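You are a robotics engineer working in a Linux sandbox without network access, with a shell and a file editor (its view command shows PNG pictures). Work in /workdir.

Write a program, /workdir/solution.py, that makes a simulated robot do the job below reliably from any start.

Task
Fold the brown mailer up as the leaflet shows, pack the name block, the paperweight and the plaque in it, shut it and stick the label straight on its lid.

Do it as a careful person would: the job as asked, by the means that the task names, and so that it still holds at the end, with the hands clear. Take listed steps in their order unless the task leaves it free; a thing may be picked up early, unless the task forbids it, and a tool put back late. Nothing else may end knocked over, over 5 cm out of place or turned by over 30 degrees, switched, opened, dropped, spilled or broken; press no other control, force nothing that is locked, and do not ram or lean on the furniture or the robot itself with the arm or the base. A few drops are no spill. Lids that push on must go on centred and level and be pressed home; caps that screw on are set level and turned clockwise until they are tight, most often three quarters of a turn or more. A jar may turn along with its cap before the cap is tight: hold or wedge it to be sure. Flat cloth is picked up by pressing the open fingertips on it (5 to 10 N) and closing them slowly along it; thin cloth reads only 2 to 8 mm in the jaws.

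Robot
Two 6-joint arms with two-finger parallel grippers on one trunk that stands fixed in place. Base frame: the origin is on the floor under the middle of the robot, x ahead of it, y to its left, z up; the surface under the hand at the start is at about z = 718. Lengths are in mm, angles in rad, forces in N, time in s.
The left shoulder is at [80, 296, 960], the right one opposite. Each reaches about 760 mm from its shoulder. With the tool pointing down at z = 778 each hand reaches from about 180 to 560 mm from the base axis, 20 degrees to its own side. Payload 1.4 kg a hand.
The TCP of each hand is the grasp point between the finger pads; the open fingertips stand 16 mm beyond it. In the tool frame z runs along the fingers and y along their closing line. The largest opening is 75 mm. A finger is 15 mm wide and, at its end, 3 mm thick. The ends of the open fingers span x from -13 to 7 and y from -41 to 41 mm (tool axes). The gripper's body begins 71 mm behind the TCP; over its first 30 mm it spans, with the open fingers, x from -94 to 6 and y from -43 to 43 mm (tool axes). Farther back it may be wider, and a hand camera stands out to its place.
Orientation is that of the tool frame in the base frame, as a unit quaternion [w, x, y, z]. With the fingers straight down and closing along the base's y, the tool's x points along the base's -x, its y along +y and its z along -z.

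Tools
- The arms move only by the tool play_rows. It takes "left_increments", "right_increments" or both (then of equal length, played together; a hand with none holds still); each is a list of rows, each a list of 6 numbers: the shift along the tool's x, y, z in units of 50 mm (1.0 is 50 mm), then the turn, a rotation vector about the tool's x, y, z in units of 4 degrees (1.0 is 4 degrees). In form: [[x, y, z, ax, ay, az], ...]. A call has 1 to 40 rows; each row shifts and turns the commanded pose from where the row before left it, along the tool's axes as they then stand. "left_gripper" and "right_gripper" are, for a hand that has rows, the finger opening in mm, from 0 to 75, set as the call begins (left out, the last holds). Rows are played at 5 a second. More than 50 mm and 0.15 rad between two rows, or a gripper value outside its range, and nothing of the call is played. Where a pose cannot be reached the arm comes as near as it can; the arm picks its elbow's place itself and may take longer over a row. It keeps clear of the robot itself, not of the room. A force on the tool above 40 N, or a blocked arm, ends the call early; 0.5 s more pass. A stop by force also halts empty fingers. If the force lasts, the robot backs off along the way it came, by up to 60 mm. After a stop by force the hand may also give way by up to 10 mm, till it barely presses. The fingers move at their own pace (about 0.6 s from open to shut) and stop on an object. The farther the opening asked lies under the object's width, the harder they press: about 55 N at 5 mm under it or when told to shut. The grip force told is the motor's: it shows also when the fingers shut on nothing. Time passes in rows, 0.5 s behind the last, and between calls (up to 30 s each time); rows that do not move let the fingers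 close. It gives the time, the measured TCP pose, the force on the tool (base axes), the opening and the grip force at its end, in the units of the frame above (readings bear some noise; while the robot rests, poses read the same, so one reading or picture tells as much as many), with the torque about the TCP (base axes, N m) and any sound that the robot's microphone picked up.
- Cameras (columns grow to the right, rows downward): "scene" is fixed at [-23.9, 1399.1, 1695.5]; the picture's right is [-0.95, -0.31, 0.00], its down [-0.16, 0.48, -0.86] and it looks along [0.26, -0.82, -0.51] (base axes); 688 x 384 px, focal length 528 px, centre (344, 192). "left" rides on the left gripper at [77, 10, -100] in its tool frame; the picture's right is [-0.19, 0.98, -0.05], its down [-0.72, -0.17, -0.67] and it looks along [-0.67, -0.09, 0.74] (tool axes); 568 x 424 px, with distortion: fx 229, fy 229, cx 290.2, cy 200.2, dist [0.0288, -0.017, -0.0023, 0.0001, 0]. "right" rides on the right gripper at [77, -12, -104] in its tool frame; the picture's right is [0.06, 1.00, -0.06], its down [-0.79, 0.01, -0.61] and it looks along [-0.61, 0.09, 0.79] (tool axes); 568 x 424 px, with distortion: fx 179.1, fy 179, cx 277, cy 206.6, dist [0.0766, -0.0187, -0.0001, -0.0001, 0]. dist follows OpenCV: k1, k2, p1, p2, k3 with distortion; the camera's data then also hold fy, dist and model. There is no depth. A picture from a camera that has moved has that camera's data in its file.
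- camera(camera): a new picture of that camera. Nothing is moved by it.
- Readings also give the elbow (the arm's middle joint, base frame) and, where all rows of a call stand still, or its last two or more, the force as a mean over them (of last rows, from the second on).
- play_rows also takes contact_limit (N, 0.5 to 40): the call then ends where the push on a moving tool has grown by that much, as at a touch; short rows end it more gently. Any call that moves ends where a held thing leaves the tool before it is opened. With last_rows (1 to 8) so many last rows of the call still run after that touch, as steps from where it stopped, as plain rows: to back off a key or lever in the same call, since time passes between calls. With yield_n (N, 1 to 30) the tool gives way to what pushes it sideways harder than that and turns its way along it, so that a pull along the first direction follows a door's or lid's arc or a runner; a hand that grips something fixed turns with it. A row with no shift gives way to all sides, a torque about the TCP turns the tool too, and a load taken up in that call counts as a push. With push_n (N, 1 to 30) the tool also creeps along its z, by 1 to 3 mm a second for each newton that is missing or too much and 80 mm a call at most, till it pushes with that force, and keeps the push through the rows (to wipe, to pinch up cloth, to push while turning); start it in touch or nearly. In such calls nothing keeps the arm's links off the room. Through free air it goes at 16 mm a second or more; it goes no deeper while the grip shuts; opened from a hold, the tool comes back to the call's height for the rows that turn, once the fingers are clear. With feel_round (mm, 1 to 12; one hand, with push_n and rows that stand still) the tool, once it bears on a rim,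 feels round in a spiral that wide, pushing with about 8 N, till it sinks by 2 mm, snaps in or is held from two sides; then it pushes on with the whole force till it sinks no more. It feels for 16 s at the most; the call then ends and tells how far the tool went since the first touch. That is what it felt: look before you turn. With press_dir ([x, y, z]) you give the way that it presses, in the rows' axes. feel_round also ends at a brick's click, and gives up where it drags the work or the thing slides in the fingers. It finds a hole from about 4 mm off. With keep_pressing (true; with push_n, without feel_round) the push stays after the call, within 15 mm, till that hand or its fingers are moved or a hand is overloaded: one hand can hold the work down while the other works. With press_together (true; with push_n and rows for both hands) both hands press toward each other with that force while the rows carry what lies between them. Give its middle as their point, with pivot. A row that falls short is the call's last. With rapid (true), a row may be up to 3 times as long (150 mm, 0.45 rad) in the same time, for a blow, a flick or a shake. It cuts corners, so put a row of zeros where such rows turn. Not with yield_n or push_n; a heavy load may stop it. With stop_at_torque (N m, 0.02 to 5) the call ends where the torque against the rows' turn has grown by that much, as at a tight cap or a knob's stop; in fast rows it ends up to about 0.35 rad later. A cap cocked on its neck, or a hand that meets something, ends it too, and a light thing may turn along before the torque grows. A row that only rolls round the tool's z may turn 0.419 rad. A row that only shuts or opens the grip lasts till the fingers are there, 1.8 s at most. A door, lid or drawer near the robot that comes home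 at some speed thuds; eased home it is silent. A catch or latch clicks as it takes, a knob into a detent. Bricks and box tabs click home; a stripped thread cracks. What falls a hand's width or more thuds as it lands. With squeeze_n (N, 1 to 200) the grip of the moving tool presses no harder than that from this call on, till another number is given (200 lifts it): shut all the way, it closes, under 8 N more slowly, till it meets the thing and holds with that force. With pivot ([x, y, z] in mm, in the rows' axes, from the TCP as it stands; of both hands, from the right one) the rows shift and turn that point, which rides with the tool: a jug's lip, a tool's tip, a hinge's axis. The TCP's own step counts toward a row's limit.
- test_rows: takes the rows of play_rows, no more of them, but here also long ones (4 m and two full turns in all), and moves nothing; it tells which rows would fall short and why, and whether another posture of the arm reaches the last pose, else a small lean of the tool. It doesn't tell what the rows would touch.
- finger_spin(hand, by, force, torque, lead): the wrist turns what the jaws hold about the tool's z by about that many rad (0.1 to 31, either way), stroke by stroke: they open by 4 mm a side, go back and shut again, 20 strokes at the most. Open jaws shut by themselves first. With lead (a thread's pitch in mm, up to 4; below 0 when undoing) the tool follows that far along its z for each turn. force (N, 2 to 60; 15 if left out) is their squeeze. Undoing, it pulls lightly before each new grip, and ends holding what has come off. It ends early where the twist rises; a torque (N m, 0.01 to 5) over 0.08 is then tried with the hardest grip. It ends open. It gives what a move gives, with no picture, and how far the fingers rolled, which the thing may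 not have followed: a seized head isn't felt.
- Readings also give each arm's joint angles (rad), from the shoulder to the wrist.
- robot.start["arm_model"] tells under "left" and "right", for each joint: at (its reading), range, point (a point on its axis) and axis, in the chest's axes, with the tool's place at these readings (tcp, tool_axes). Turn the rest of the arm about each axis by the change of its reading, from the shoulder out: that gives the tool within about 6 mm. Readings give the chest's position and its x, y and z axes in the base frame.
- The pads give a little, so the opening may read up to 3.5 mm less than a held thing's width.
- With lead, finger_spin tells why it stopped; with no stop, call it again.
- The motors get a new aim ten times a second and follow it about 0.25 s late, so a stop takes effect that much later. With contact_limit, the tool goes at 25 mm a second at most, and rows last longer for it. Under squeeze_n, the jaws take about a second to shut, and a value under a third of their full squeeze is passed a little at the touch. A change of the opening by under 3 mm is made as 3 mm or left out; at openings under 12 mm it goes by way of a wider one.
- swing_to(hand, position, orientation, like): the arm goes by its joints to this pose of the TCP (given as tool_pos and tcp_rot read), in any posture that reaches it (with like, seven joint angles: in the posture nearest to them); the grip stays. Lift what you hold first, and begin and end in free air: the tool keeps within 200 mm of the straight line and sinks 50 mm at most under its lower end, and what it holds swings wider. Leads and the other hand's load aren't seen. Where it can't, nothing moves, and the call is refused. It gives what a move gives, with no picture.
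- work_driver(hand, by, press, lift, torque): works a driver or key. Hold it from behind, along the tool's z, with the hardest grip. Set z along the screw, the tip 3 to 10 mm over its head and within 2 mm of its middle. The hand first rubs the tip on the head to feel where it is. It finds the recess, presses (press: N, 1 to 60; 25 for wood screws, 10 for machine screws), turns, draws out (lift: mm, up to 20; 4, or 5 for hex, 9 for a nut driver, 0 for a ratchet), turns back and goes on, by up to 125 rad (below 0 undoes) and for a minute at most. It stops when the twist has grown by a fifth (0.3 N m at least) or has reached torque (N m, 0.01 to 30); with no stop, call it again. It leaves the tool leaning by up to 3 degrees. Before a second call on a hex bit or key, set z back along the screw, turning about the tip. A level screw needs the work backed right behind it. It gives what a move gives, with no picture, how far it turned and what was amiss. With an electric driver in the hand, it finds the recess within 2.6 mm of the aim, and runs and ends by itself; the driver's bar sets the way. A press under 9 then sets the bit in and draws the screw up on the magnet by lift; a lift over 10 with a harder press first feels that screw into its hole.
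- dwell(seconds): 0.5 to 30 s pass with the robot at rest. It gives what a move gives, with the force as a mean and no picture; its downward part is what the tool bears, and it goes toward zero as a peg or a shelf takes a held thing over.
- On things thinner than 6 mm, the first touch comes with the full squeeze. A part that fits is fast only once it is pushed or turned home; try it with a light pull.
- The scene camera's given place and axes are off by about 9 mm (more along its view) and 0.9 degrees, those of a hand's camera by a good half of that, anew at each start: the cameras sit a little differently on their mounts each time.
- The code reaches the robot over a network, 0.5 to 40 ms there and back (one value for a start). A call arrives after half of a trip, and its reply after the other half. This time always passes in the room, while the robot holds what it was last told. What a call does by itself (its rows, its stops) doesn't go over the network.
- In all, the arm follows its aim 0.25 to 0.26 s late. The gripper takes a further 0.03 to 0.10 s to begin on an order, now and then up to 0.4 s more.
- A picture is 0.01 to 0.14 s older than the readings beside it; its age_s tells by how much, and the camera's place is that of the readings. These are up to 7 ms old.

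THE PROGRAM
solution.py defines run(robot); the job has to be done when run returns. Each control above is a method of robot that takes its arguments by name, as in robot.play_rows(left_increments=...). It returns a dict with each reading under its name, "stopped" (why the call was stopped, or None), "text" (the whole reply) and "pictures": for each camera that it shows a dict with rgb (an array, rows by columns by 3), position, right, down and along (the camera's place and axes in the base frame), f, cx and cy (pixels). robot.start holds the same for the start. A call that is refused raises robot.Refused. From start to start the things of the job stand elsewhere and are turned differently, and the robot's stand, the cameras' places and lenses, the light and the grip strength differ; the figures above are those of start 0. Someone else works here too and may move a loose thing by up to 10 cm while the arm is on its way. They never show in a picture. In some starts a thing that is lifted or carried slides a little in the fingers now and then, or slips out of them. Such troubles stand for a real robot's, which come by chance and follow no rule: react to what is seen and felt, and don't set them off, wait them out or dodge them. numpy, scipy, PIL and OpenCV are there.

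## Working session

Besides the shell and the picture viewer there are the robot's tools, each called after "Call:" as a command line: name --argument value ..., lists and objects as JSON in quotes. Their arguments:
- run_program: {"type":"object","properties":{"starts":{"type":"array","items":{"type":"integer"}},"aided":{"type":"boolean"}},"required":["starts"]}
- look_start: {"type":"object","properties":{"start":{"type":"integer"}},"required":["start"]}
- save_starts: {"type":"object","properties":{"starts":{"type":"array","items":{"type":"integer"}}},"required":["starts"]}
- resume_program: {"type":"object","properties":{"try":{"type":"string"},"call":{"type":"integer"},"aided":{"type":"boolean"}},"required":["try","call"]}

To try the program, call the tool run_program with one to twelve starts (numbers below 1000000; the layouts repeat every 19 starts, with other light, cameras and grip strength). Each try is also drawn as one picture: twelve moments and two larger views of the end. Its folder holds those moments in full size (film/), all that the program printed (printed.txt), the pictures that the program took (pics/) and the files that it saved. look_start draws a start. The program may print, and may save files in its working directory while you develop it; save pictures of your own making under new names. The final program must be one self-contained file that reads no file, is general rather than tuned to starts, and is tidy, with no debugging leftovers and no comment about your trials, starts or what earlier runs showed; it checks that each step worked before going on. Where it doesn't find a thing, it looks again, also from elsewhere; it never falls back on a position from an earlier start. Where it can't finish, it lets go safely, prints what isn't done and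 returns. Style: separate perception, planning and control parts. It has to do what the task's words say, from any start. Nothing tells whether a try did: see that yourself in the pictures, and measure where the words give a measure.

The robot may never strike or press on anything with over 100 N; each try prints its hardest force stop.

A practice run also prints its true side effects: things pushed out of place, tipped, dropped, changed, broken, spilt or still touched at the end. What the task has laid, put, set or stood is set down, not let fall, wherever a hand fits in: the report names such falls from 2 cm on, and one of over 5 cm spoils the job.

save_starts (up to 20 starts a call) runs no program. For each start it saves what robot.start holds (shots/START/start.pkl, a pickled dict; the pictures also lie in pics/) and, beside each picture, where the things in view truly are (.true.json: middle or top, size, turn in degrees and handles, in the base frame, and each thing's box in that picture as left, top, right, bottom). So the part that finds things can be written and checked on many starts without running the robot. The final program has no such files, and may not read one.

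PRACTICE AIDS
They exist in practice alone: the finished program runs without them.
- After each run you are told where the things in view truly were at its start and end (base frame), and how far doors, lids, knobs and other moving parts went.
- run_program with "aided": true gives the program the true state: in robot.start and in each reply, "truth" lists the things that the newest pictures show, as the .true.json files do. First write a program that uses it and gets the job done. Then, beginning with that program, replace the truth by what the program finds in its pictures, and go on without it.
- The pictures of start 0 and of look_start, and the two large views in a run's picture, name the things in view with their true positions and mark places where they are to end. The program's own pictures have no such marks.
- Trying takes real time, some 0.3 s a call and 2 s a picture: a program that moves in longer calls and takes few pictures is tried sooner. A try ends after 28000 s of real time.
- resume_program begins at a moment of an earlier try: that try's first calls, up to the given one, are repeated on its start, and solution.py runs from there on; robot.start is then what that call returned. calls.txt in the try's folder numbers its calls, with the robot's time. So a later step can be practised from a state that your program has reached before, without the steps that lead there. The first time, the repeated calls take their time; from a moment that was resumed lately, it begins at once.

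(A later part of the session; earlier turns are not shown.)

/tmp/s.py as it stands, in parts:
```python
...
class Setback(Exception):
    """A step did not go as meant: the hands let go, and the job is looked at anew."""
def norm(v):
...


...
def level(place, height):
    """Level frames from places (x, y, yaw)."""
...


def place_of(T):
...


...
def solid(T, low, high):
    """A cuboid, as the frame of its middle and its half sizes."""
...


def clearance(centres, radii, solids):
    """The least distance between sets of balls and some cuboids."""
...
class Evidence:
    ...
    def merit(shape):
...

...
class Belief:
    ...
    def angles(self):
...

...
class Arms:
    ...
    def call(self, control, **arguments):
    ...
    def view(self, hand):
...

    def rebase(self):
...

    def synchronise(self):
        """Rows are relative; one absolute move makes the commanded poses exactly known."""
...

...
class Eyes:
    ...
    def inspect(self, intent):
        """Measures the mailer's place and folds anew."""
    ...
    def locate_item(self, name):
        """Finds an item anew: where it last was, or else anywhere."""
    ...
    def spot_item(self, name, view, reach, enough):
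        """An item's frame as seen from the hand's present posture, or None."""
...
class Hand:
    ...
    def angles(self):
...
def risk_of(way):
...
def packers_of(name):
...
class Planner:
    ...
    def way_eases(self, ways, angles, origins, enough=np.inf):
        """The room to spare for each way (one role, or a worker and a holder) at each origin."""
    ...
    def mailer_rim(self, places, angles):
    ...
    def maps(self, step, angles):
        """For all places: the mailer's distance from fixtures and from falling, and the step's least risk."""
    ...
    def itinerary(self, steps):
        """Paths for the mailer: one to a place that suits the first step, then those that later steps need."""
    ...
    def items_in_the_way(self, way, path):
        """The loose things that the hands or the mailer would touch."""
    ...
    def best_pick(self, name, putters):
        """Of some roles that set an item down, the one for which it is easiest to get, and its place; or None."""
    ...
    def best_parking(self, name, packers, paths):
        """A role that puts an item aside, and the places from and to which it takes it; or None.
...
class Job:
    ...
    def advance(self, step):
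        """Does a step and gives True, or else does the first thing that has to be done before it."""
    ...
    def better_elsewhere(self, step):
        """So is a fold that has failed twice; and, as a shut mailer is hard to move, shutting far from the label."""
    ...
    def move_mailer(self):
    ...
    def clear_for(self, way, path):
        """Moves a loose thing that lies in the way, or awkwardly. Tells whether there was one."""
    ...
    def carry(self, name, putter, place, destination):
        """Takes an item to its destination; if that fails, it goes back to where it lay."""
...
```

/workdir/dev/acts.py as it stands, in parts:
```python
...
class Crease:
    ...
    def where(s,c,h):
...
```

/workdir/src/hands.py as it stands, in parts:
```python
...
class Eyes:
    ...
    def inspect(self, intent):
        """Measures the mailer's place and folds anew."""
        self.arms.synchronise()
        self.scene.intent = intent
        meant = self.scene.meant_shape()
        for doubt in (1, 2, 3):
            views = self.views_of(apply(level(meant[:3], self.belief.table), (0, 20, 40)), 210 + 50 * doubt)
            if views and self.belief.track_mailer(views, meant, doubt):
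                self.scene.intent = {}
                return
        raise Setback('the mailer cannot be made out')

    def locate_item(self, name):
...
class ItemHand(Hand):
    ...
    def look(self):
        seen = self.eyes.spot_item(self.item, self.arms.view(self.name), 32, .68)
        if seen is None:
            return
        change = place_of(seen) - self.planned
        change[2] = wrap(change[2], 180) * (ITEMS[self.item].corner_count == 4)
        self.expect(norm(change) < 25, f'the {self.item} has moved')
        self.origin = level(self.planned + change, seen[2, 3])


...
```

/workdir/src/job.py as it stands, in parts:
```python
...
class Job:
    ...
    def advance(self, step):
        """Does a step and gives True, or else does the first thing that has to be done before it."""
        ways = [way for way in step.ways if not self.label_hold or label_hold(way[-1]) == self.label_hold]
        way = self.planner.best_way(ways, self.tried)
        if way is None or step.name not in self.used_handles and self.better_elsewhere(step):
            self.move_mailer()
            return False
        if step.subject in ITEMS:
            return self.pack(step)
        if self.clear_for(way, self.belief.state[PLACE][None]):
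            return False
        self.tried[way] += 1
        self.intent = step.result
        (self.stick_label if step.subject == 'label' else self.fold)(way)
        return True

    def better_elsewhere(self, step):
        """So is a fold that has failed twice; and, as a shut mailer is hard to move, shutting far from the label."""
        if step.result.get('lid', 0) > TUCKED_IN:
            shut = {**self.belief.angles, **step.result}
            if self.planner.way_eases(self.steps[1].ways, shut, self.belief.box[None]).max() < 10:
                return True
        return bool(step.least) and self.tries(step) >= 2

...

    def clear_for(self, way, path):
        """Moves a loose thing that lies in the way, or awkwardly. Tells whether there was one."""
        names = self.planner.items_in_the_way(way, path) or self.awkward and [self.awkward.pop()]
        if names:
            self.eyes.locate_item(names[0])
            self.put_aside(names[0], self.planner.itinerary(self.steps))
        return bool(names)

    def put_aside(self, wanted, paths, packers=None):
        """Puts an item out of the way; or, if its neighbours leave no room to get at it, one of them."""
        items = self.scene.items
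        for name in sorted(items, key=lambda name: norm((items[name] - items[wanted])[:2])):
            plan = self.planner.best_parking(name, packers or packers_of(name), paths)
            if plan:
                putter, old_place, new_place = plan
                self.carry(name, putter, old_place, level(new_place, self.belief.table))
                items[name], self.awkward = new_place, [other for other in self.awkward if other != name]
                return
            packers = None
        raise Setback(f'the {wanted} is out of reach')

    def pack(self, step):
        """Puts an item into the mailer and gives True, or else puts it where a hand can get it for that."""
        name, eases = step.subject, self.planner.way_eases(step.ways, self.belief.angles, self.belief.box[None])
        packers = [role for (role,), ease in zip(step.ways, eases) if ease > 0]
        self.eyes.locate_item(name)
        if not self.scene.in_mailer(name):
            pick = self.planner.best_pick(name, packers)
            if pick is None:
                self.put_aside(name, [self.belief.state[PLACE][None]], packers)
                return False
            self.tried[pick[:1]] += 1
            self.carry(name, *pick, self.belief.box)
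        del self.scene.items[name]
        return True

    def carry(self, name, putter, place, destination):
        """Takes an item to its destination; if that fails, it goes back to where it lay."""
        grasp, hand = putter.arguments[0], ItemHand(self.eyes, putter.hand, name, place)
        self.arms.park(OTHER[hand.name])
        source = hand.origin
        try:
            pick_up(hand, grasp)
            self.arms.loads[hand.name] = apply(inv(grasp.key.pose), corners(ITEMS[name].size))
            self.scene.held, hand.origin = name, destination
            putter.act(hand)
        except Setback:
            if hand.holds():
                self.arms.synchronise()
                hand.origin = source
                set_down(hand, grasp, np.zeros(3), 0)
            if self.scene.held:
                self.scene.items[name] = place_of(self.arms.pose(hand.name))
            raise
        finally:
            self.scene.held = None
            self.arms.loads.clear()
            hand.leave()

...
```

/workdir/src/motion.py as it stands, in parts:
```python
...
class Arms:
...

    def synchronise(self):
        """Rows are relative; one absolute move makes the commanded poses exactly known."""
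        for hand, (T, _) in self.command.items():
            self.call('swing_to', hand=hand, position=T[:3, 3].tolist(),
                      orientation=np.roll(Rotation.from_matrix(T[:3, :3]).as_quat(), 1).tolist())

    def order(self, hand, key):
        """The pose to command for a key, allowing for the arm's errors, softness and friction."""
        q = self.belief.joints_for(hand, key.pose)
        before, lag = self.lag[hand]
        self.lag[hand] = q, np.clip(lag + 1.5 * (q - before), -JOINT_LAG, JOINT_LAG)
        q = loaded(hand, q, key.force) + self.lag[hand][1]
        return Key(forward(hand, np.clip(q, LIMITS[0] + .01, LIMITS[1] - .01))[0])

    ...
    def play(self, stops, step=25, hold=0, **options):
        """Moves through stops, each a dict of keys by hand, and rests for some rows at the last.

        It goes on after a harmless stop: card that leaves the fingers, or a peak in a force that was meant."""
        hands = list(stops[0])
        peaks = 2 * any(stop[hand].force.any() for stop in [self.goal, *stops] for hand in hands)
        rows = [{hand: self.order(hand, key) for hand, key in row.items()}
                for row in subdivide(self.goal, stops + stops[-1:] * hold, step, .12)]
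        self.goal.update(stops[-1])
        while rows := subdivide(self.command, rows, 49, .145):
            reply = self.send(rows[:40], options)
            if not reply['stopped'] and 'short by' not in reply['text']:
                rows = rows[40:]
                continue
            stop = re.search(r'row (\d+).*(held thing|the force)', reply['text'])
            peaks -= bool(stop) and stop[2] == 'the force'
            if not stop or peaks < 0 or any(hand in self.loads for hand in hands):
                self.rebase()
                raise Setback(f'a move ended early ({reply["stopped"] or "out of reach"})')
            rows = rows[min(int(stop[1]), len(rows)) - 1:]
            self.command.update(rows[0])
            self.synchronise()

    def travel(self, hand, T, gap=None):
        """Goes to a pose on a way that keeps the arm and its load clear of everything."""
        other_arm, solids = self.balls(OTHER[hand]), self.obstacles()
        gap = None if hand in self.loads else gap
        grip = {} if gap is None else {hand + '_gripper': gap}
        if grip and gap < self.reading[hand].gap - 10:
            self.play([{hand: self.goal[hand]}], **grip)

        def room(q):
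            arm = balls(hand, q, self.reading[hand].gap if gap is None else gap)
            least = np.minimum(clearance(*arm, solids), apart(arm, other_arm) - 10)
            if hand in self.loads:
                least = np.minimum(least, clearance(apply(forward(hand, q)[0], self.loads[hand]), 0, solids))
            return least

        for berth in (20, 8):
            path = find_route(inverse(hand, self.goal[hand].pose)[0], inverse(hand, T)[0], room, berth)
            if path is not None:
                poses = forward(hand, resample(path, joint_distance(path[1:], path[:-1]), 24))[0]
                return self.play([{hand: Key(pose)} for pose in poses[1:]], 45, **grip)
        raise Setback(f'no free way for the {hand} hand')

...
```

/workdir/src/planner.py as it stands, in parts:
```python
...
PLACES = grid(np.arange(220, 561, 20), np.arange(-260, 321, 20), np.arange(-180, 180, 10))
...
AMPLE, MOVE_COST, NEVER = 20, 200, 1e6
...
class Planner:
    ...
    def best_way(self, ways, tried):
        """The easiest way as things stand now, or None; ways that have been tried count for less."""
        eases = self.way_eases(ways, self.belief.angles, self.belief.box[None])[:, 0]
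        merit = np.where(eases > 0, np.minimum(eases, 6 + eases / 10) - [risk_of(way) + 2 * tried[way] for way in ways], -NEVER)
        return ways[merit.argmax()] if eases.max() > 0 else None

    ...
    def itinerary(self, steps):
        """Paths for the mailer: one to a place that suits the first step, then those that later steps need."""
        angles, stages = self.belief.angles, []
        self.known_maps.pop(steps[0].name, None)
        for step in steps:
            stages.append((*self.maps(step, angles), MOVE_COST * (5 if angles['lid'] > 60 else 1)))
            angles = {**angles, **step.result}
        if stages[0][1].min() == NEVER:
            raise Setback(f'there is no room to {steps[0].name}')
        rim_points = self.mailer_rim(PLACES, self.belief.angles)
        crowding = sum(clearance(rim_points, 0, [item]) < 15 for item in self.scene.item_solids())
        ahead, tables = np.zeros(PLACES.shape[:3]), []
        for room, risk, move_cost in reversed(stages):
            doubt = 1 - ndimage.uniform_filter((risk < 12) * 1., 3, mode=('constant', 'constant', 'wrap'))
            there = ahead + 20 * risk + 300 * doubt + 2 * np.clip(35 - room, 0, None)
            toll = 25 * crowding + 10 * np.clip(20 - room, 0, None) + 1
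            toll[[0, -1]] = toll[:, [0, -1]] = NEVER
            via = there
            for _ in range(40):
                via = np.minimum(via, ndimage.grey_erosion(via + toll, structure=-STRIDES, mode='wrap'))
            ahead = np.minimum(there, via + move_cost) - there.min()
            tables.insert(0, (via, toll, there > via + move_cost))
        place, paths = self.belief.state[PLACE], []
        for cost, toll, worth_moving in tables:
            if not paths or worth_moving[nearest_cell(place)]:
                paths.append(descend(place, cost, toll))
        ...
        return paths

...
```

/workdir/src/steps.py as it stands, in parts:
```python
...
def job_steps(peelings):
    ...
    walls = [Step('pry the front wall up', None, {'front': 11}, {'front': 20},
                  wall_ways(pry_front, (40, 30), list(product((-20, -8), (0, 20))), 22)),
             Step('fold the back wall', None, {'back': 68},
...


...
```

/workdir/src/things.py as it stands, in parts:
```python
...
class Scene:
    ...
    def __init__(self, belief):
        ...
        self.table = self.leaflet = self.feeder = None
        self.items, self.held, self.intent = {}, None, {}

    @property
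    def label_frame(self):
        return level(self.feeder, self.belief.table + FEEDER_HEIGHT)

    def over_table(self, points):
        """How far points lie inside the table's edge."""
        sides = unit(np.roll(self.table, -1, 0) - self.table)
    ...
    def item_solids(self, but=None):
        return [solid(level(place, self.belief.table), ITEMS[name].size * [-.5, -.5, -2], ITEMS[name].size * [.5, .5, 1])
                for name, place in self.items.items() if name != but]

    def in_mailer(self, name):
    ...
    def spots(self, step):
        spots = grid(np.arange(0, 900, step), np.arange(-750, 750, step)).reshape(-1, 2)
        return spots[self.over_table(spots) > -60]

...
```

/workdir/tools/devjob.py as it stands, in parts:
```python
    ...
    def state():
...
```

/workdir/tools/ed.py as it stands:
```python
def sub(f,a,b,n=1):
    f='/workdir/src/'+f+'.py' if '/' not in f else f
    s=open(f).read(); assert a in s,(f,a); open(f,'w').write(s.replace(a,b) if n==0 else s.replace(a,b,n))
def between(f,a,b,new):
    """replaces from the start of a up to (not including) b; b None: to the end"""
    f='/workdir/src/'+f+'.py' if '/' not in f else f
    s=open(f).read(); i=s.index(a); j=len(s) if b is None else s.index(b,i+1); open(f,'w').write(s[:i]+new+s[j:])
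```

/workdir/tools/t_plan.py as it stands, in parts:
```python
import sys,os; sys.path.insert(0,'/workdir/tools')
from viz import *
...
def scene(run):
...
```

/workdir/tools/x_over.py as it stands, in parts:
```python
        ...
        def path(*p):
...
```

```bash
cd /workdir && for r in runs/1{27,28,29,31}_*; do echo -n "${r#runs/}: "; grep -E "^>.*click" $r/log.txt | sed -E 's/> ([0-9]+).*heard: /\1:/; s/click/c/g; s/, //g' | tr '\n' ' '; echo; done; sed -n '/STEP 10/,/STEP 11/p' runs/131_start89/log.txt | cut -c1-170
```

```text
127_start58: 480:cc 526:cc 
127_start63: 538:cc 580:cc 
127_start64: 474:cc 516:cc 
127_start67: 487:cc 533:cc 
127_start68: 521:cc 570:cc 
127_start70: 623:cc 666:cc 
128_start76: 481:cc 524:cc 
128_start78: 578:cc 619:cc 
128_start79: 436:cc 479:cc 
128_start80: 513:cc 556:cc 
128_start81: 454:cc 497:cc 
128_start84: 435:cc 478:cc 
129_start66: 
129_start69: 487:cc 533:cc 
129_start71: 614:cc 656:cc 
129_start72: 453:cc 496:cc 
129_start73: 
129_start74: 400:cc 442:cc 
129_start75: 546:cc 588:cc 
129_start97: 593:cc 634:cc 
131_start104: 590:cc 633:cc 
131_start116: 589:cc 630:cc 
131_start85: 
131_start89: 707:cc 752:cc 
131_start90: 
131_start92: 556:cc 594:cc 
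STEP 10 roll the right side in @ 567
move 567 l-1 grip_wall[0] r0 [30,-57,27] [380,200,-90] 5/5
glance 571 l err[2,-1,0,0] lo+8 lt-9
= 590 t1496 [383,201,-90] f80 err[1,-1,1,0] lo+8 lt-9
fold 590 r+1 fold_side[0, 28] r0 + l-1 pin_upright[10, 16, 50] r3
glance 594 l err[1,-1,1,0] lo+8 lt-9
glance 602 l err[2,-1,1,0] f-6 lo+8 lt-9
glance 610 l err[4,-2,1,0] f-6 b-12 lo+10 lt-9
glance 615 r err[4,-2,1,0] f-6 b-12 lo+17
> 632 stopped in row 2 (right hand): the held thing left the tool; the commanded pose is now the measured one
> 639 stopped in row 4 (right hand): the held thing left the tool; the commanded pose is now the measured one
> 645 stopped in row 3 (right hand): the held thing left the tool; the commanded pose is now the measured one
!! 657 the tabs do not click home @ fold:101 fold_side:251 set_tabs:273 expect:246
= 669 t1656 [382,206,-90] f72 b82 rfe87 ro50 rt35 lfe90 lo25 lt7 li6 err[1,-1,0,0]
fold 669 r+1 fold_side[15, 28] r1 + l-1 pin_upright[10, 16, 50] r3
glance 673 l err[1,-1,0,0]
glance 681 l err[2,1,0,0] f-15
glance 689 l err[0,1,0,0] f-15
glance 694 r err[0,1,0,0] f-15 lo+7
> 707 heard: click, click
> 707 stopped in row 2 (left hand): the force on the tool passed its limit at 40 N (the readings are from after the stop); the commanded pose is now the measured one
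= 732 t1796 [380,206,-90] f88 b88 rfe89 rbe89 ro90 rt89 ri91 err[1,0,1,0]
STEP 11 roll the left side in @ 732
```

```bash
cd /workdir && export OMP_NUM_THREADS=1 && cat > /tmp/e.py <<'E'
import sys; sys.path.insert(0,'/workdir/tools')
from ed import *
sub('things',"return spots[self.over_table(spots) > -60]","return spots[self.over_table(spots) > -120]")
sub('things','''        return [solid(level(place, self.belief.table), ITEMS[name].size * [-.5, -.5, -2], ITEMS[name].size * [.5, .5, 1])
''','''        return [solid(level(place, self.belief.table), *ITEMS[name].size * [(-.5, -.5, -2), (.5, .5, 1)])
''')
between('motion','    def synchronise','    def order','''    def synchronise(self):
        """Rows are relative; an absolute move makes the commanded poses exactly known. Tells if it was made."""
        done = []
        for hand, (T, _) in self.command.items():
            with suppress(Setback):
                self.call('swing_to', hand=hand, position=T[:3, 3].tolist(),
                          orientation=np.roll(Rotation.from_matrix(T[:3, :3]).as_quat(), 1).tolist())
                done.append(hand)
        return len(done) == len(HANDS)

''')
between('motion',"            if not stop or peaks < 0",'    def travel','''            harmless = stop and peaks >= 0 and not any(hand in self.loads for hand in hands)
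            if harmless:
                rows = rows[min(int(stop[1]), len(rows)) - 1:]
                self.command.update(rows[0])
            if not (harmless and self.synchronise()):
                self.rebase()
                raise Setback(f'a move ended early ({reply["stopped"] or "out of reach"})')

''')
sub('hands','''                self.scene.intent = {}
                return
''','''                self.scene.intent = {}
                self.arms.synchronise()
                return
''')
between('hands',"        seen = self.eyes.spot_item(self.item, self.arms.view","        change = place_of(seen)",'''        view = self.arms.view(self.name)
        seen = self.eyes.spot_item(self.item, view, 32, .68)
        if seen is None:
            seen = self.eyes.spot_item(self.item, view, 130, .68)
        if seen is None:
            return
''')
sub('steps',"list(product((-20, -8), (0, 20)))","[(-20, 0), (-20, 20)]")
sub('job','''        self.intent = {}
        try:
            if self.advance(step):
                self.went_through.add(step.name)
        except Setback as setback:
            self.troubles.add(str(setback))
        self.eyes.inspect(self.intent)
''','''        self.intent, clicks = {}, self.arms.clicks
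        try:
            through = self.advance(step)
        except Setback as setback:
            through = step.subject == 'tabs' and self.arms.clicks > clicks
            self.troubles.add(str(setback))
        if through:
            self.went_through.add(step.name)
        self.eyes.inspect(self.intent)
''')
sub('job',"if way is None or step.name not in self.used_handles and self.better_elsewhere(step):","if way is None or self.better_elsewhere(step):")
sub('job','''label."""
        if step.result.get''','''label."""
        if self.used_handles[step.name] or self.tried[step.name] > MOST_TURNS / 2:
            return False
        if step.result.get''')
between('job',"    def clear_for","    def carry",'''    def clear_for(self, way, path):
        """Moves a loose thing that lies in the way, or awkwardly. Tells whether it did."""
        names = self.planner.items_in_the_way(way, path) or self.awkward and [self.awkward.pop()]
        return any(self.put_aside(name, self.planner.itinerary(self.steps)) for name in names)

    def put_aside(self, wanted, paths, packers=None):
        """Puts an item out of the way, or else a neighbour that may block it. Tells whether it did."""
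        items = self.scene.items
        distances = {name: norm((place - items[wanted])[:2]) for name, place in items.items()}
        for name in sorted((name for name in items if distances[name] < 120), key=distances.get):
            self.eyes.locate_item(name)
            plan = self.planner.best_parking(name, packers or packers_of(name), paths)
            if plan and (name == wanted or norm((plan[2] - items[wanted])[:2]) > distances[name] + 20):
                putter, old_place, new_place = plan
                self.carry(name, putter, old_place, level(new_place, self.belief.table))
                items[name], self.awkward = new_place, [other for other in self.awkward if other != name]
                return True
            packers = None
        return False

    def pack(self, step):
        """Puts an item into the mailer and gives True, or else sees to it that a hand can get it for that."""
        name, eases = step.subject, self.planner.way_eases(step.ways, self.belief.angles, self.belief.box[None])
        packers = [role for (role,), ease in zip(step.ways, eases) if ease > 0]
        self.eyes.locate_item(name)
        if not self.scene.in_mailer(name):
            pick = self.planner.best_pick(name, packers)
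            if pick is None:
                if not self.put_aside(name, [self.belief.state[PLACE][None]], packers):
                    self.move_mailer()
                return False
            self.tried[pick[:1]] += 1
            self.carry(name, *pick, self.belief.box)
        del self.scene.items[name]
        return True

''')
sub('planner','''        angles, stages = self.belief.angles, []
        self.known_maps.pop(steps[0].name, None)
        for step in steps:
            stages.append((*self.maps(step, angles), MOVE_COST * (5 if angles['lid'] > 60 else 1)))
''','''        angles, stages, items = self.belief.angles, [], dict(zip(self.scene.items, self.scene.item_solids()))
        self.known_maps.pop(steps[0].name, None)
        for step in steps:
            room, risk = self.maps(step, angles)
            if step is steps[0] and step.subject in items:
                risk = risk + (130 - clearance(self.mailer_rim(PLACES, angles), 0, [items[step.subject]])).clip(0) / 3
            stages.append((room, risk, MOVE_COST * (5 if angles['lid'] > 60 else 1)))
''')
sub('planner',"if stages[0][1].min() == NEVER","if stages[0][1].min() >= NEVER")
sub('planner',"< 15 for item in self.scene.item_solids())","< 15 for item in items.values())")
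sub('planner','''        merit = np.where(eases > 0, np.minimum(eases, 6 + eases / 10) - [risk_of(way) + 2 * tried[way] for way in ways], -NEVER)
        return ways[merit.argmax()] if eases.max() > 0 else None''','''        merit = np.minimum(eases, 6 + eases / 10) - [risk_of(way) + 2 * tried[way] for way in ways]
        return ways[np.where(eases > 0, merit, -NEVER).argmax()] if eases.max() > 0 else None''')
E
python /tmp/e.py && rm -f /tmp/scene_*.pkl && python tools/build.py /tmp/sol.py && cd tools && (timeout 1500 python t_plan.py 0 > /tmp/p0.txt 2>&1 & timeout 1500 python t_plan.py 1 > /tmp/p1.txt 2>&1; wait); cat /tmp/p0.txt /tmp/p1.txt
```

```text
2669 lines; long: 0 dups: []
Still running in the background as job /tmp/bash_jobs.1000/a43e0c4c6c1e (pid 19936).
```

```bash
cat /tmp/p0.txt /tmp/p1.txt | cut -c1-260
```

```text
start38 peel12 pa |0:[400,60,-180] |3:[420,-40,-100] |16:[380,-60,-80] L(0,1,42) 127
start39 peel4 pl pa |0:[360,100,-30] |3:[420,40,-90] |16:[380,-80,-80] L(0,-1,42) 131
start42 peel12 |0:[400,120,-10] na |3:[380,220,-80] |5:[400,120,-100] |16:[360,80,-90] L(0,1,52) 110
start44 peel3 na pl pa |0:[351,111,-149] |0:[400,160,-180] |3:[435,65,-103] |16:[380,-60,-80] L(0,-1,42) 172
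start48 peel1 na pl pa |0:[400,0,-180] |3:[440,20,-100] |16:[380,-60,-80] L(45,-1,42) 155
start51 peel8 |0:[360,80,-10] s1 pa na |2:[360,200,-30] |3:[400,240,-90] |9:[380,200,-90] re pl |16:[360,140,-70] |18:[360,100,-100] L(0,1,42) 123
start54 peel9 na pl |0:[420,0,-10] |3:[440,20,-100] |16:[380,-100,-80] L(0,1,42) 157
start46 peel9 pl |3:[420,120,260] |16:[360,-80,280] L(0,1,42) 110
start41 peel5 na |3:[420,120,-90] |16:[420,20,-70] L(0,-1,42) 83
start40 peel4 pa |1:[360,140,-10] |2:[340,300,-20] |3:[420,280,-90] |5:[380,240,-100] |7:[440,300,-110] |8:[480,140,-80] |14:[460,120,-90] |16:[480,100,-60] L(0,-1,52) 86
start43 peel8 |1:[400,100,-180] pa |3:[420,40,-100] re pl |16:[400,-20,-70] L(0,-1,42) 138
start47 peel2 na pl pa |1:[480,-40,0] |3:[440,40,-100] |16:[380,-80,-80] L(20,-1,42) 153
start50 peel5 |2:[500,80,230] pl pa |5:[420,140,260] |16:[440,80,290] L(0,-1,42) 93
start52 peel3 |0:[380,60,-180] pl |3:[420,100,-100] s8 pa re (nam blocked) !!unreachable 163
start56 peel12 |1:[400,-60,-10] s1 pl |3:[440,140,-90] re pa |16:[380,-80,-80] L(0,-1,42) 165
```

Call:
run_program --starts '[85,90,92,109,111,123]' --aided true

```text
start 85: the simulator could not run this start; take another

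start 90: the simulator could not run this start; take another

start 92: the simulator could not run this start; take another

start 109: the simulator could not run this start; take another

start 111: the simulator could not run this start; take another

start 123: the simulator could not run this start; take another
```

```bash
cd /workdir; df -h /workdir /tmp | cat; free -m; du -sh runs /workdir; ls -d runs/13[2-9]* 2>/dev/null; ls -la runs/132* 2>/dev/null | head -20; cat solution.py; ps aux --sort=-rss | head -6 | cut -c1-160; python -c "import solution; print('import ok')"
```

```text
Filesystem      Size  Used Avail Use% Mounted on
/dev/vda        252G  7.3G   74G   9% /
/dev/vda        252G  7.3G   74G   9% /
               total        used        free      shared  buff/cache   available
Mem:            3984         387        3548          13         309        3597
Swap:              0           0           0
5.7G	runs
127M	/workdir
import sys; sys.path.insert(0,'/workdir/tools')
from devjob import main
def run(robot): main(robot,most=3)
USER       PID %CPU %MEM    VSZ   RSS TTY      STAT START   TIME COMMAND
root         1  0.3  0.3  67884 15056 ?        S<Ll 02:25   4:16 /process_api --firecracker-init --addr 0.0.0.0:2024 --max-ws-buffer-size 32768 --block-local-co
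agent      449  0.0  0.1   6104  5112 ?        Ss   02:25   0:01 bash /dev/fd/3
agent    20304  0.0  0.1   7112  4236 ?        R    21:35   0:00 ps aux --sort=-rss
agent    20292  0.0  0.0   6104  3368 ?        S    21:35   0:00 bash /dev/fd/3
import ok
```

Call:
run_program --starts '[128]' --aided true

```text
start 128: the program ran to its end; ended at 2393 s after 1055 calls; force stops 0; side effects: none; picture: runs/133_start128/film.png
truly, at the start (base frame, mm): brown mailer middle [410.0, 15.0, 723.0], turned -104.0 degrees; name block middle [585.0, 172.0, 730.0], turned 44.0 degrees; brown mailer inside top [414.0, 14.0, 724.0], turned -104.0 degrees; paperweight middle [419.0, 371.0, 729.0], turned -82.0 degrees; plaque middle [430.0, 281.0, 729.0], turned -94.0 degrees; label middle [569.0, -254.0, 797.0], turned -50.0 degrees; brown mailer right front ear middle [307.0, -71.0, 723.0], turned to -0.0 degrees (shut 90.0, open 0.0); brown mailer right outer wall middle [383.0, -98.0, 723.0], turned to -0.0 degrees (shut 90.0, open 0.0); brown mailer right wall top middle [375.0, -128.0, 723.0], turned to 0.0 degrees (shut 90.0, open 0.0); brown mailer right inner wall middle [368.0, -157.0, 723.0], turned to 0.0 degrees (shut 90.0, open 0.0); brown mailer front wall middle [332.0, 34.0, 723.0], turned to 0.0 degrees (shut 90.0, open 0.0); brown mailer right back ear middle [462.0, -109.0, 723.0], turned to 0.0 degrees (shut 90.0, open 0.0); brown mailer left front ear middle [359.0, 139.0, 723.0], turned to -0.0 degrees (shut 90.0, open 0.0); brown mailer back wall middle [489.0, -4.0, 723.0], turned to -0.0 degrees (shut 90.0, open 0.0); brown mailer left outer wall middle [438.0, 128.0, 723.0], turned to -0.0 degrees (shut 90.0, open 0.0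); brown mailer left wall top middle [445.0, 158.0, 723.0], turned to 0.0 degrees (shut 90.0, open 0.0)
truly, at the end (base frame, mm): label middle [402.0, -37.0, 777.0], turned -72.0 degrees; brown mailer right wall top middle [422.0, -101.0, 778.0], turned to 91.3 degrees (shut 90.0, open 0.0); brown mailer left wall top middle [368.0, 61.0, 778.0], turned to 92.8 degrees (shut 90.0, open 0.0); brown mailer right outer wall middle [423.0, -104.0, 751.0], turned to 89.5 degrees (shut 90.0, open 0.0); brown mailer left outer wall middle [367.0, 64.0, 751.0], turned to 89.5 degrees (shut 90.0, open 0.0); brown mailer right inner wall middle [421.0, -97.0, 751.0], turned to 87.9 degrees (shut 90.0, open 0.0); brown mailer right lid wing middle [419.0, -89.0, 756.0], turned to 101.8 degrees (shut 90.0, open 0.0); brown mailer left inner wall middle [370.0, 57.0, 750.0], turned to 86.5 degrees (shut 90.0, open 0.0); brown mailer left lid wing middle [373.0, 50.0, 756.0], turned to 99.8 degrees (shut 90.0, open 0.0); brown mailer front wall middle [344.0, -37.0, 750.0], turned to 89.3 degrees (shut 90.0, open 0.0); brown mailer tuck flap middle [347.0, -36.0, 749.0], turned to 88.0 degrees (shut 90.0, open 0.0); brown mailer lid middle [396.0, -20.0, 775.0], turned to 91.5 degrees (shut 90.0, open 0.0); label feeder middle [602.0, -226.0, 759.0], turned -50.0 degrees
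truly, parts that move: brown mailer right front ear turns from 90 (shut) to 0 (open) degrees: -0 at the start, -38.6 to 148.5 on the way, 89.5 at the end; brown mailer right outer wall turns from 90 (shut) to 0 (open) degrees: -0 at the start, -0 to 90.5 on the way, 89.5 at the end; brown mailer right wall top turns from 90 (shut) to 0 (open) degrees: 0 at the start, 0 to 102.5 on the way, 91.3 at the end; brown mailer right inner wall turns from 90 (shut) to 0 (open) degrees: 0 at the start, 0 to 108.3 on the way, 87.9 at the end; brown mailer front wall turns from 90 (shut) to 0 (open) degrees: 0 at the start, 0 to 149.1 on the way, 89.3 at the end; brown mailer right back ear turns from 90 (shut) to 0 (open) degrees: 0 at the start, -40.2 to 148.4 on the way, 89.5 at the end; brown mailer left front ear turns from 90 (shut) to 0 (open) degrees: -0 at the start, -38.6 to 153 on the way, 89.5 at the end; brown mailer back wall turns from 90 (shut) to 0 (open) degrees: -0 at the start, -0 to 149.6 on the way, 91.1 at the end
```

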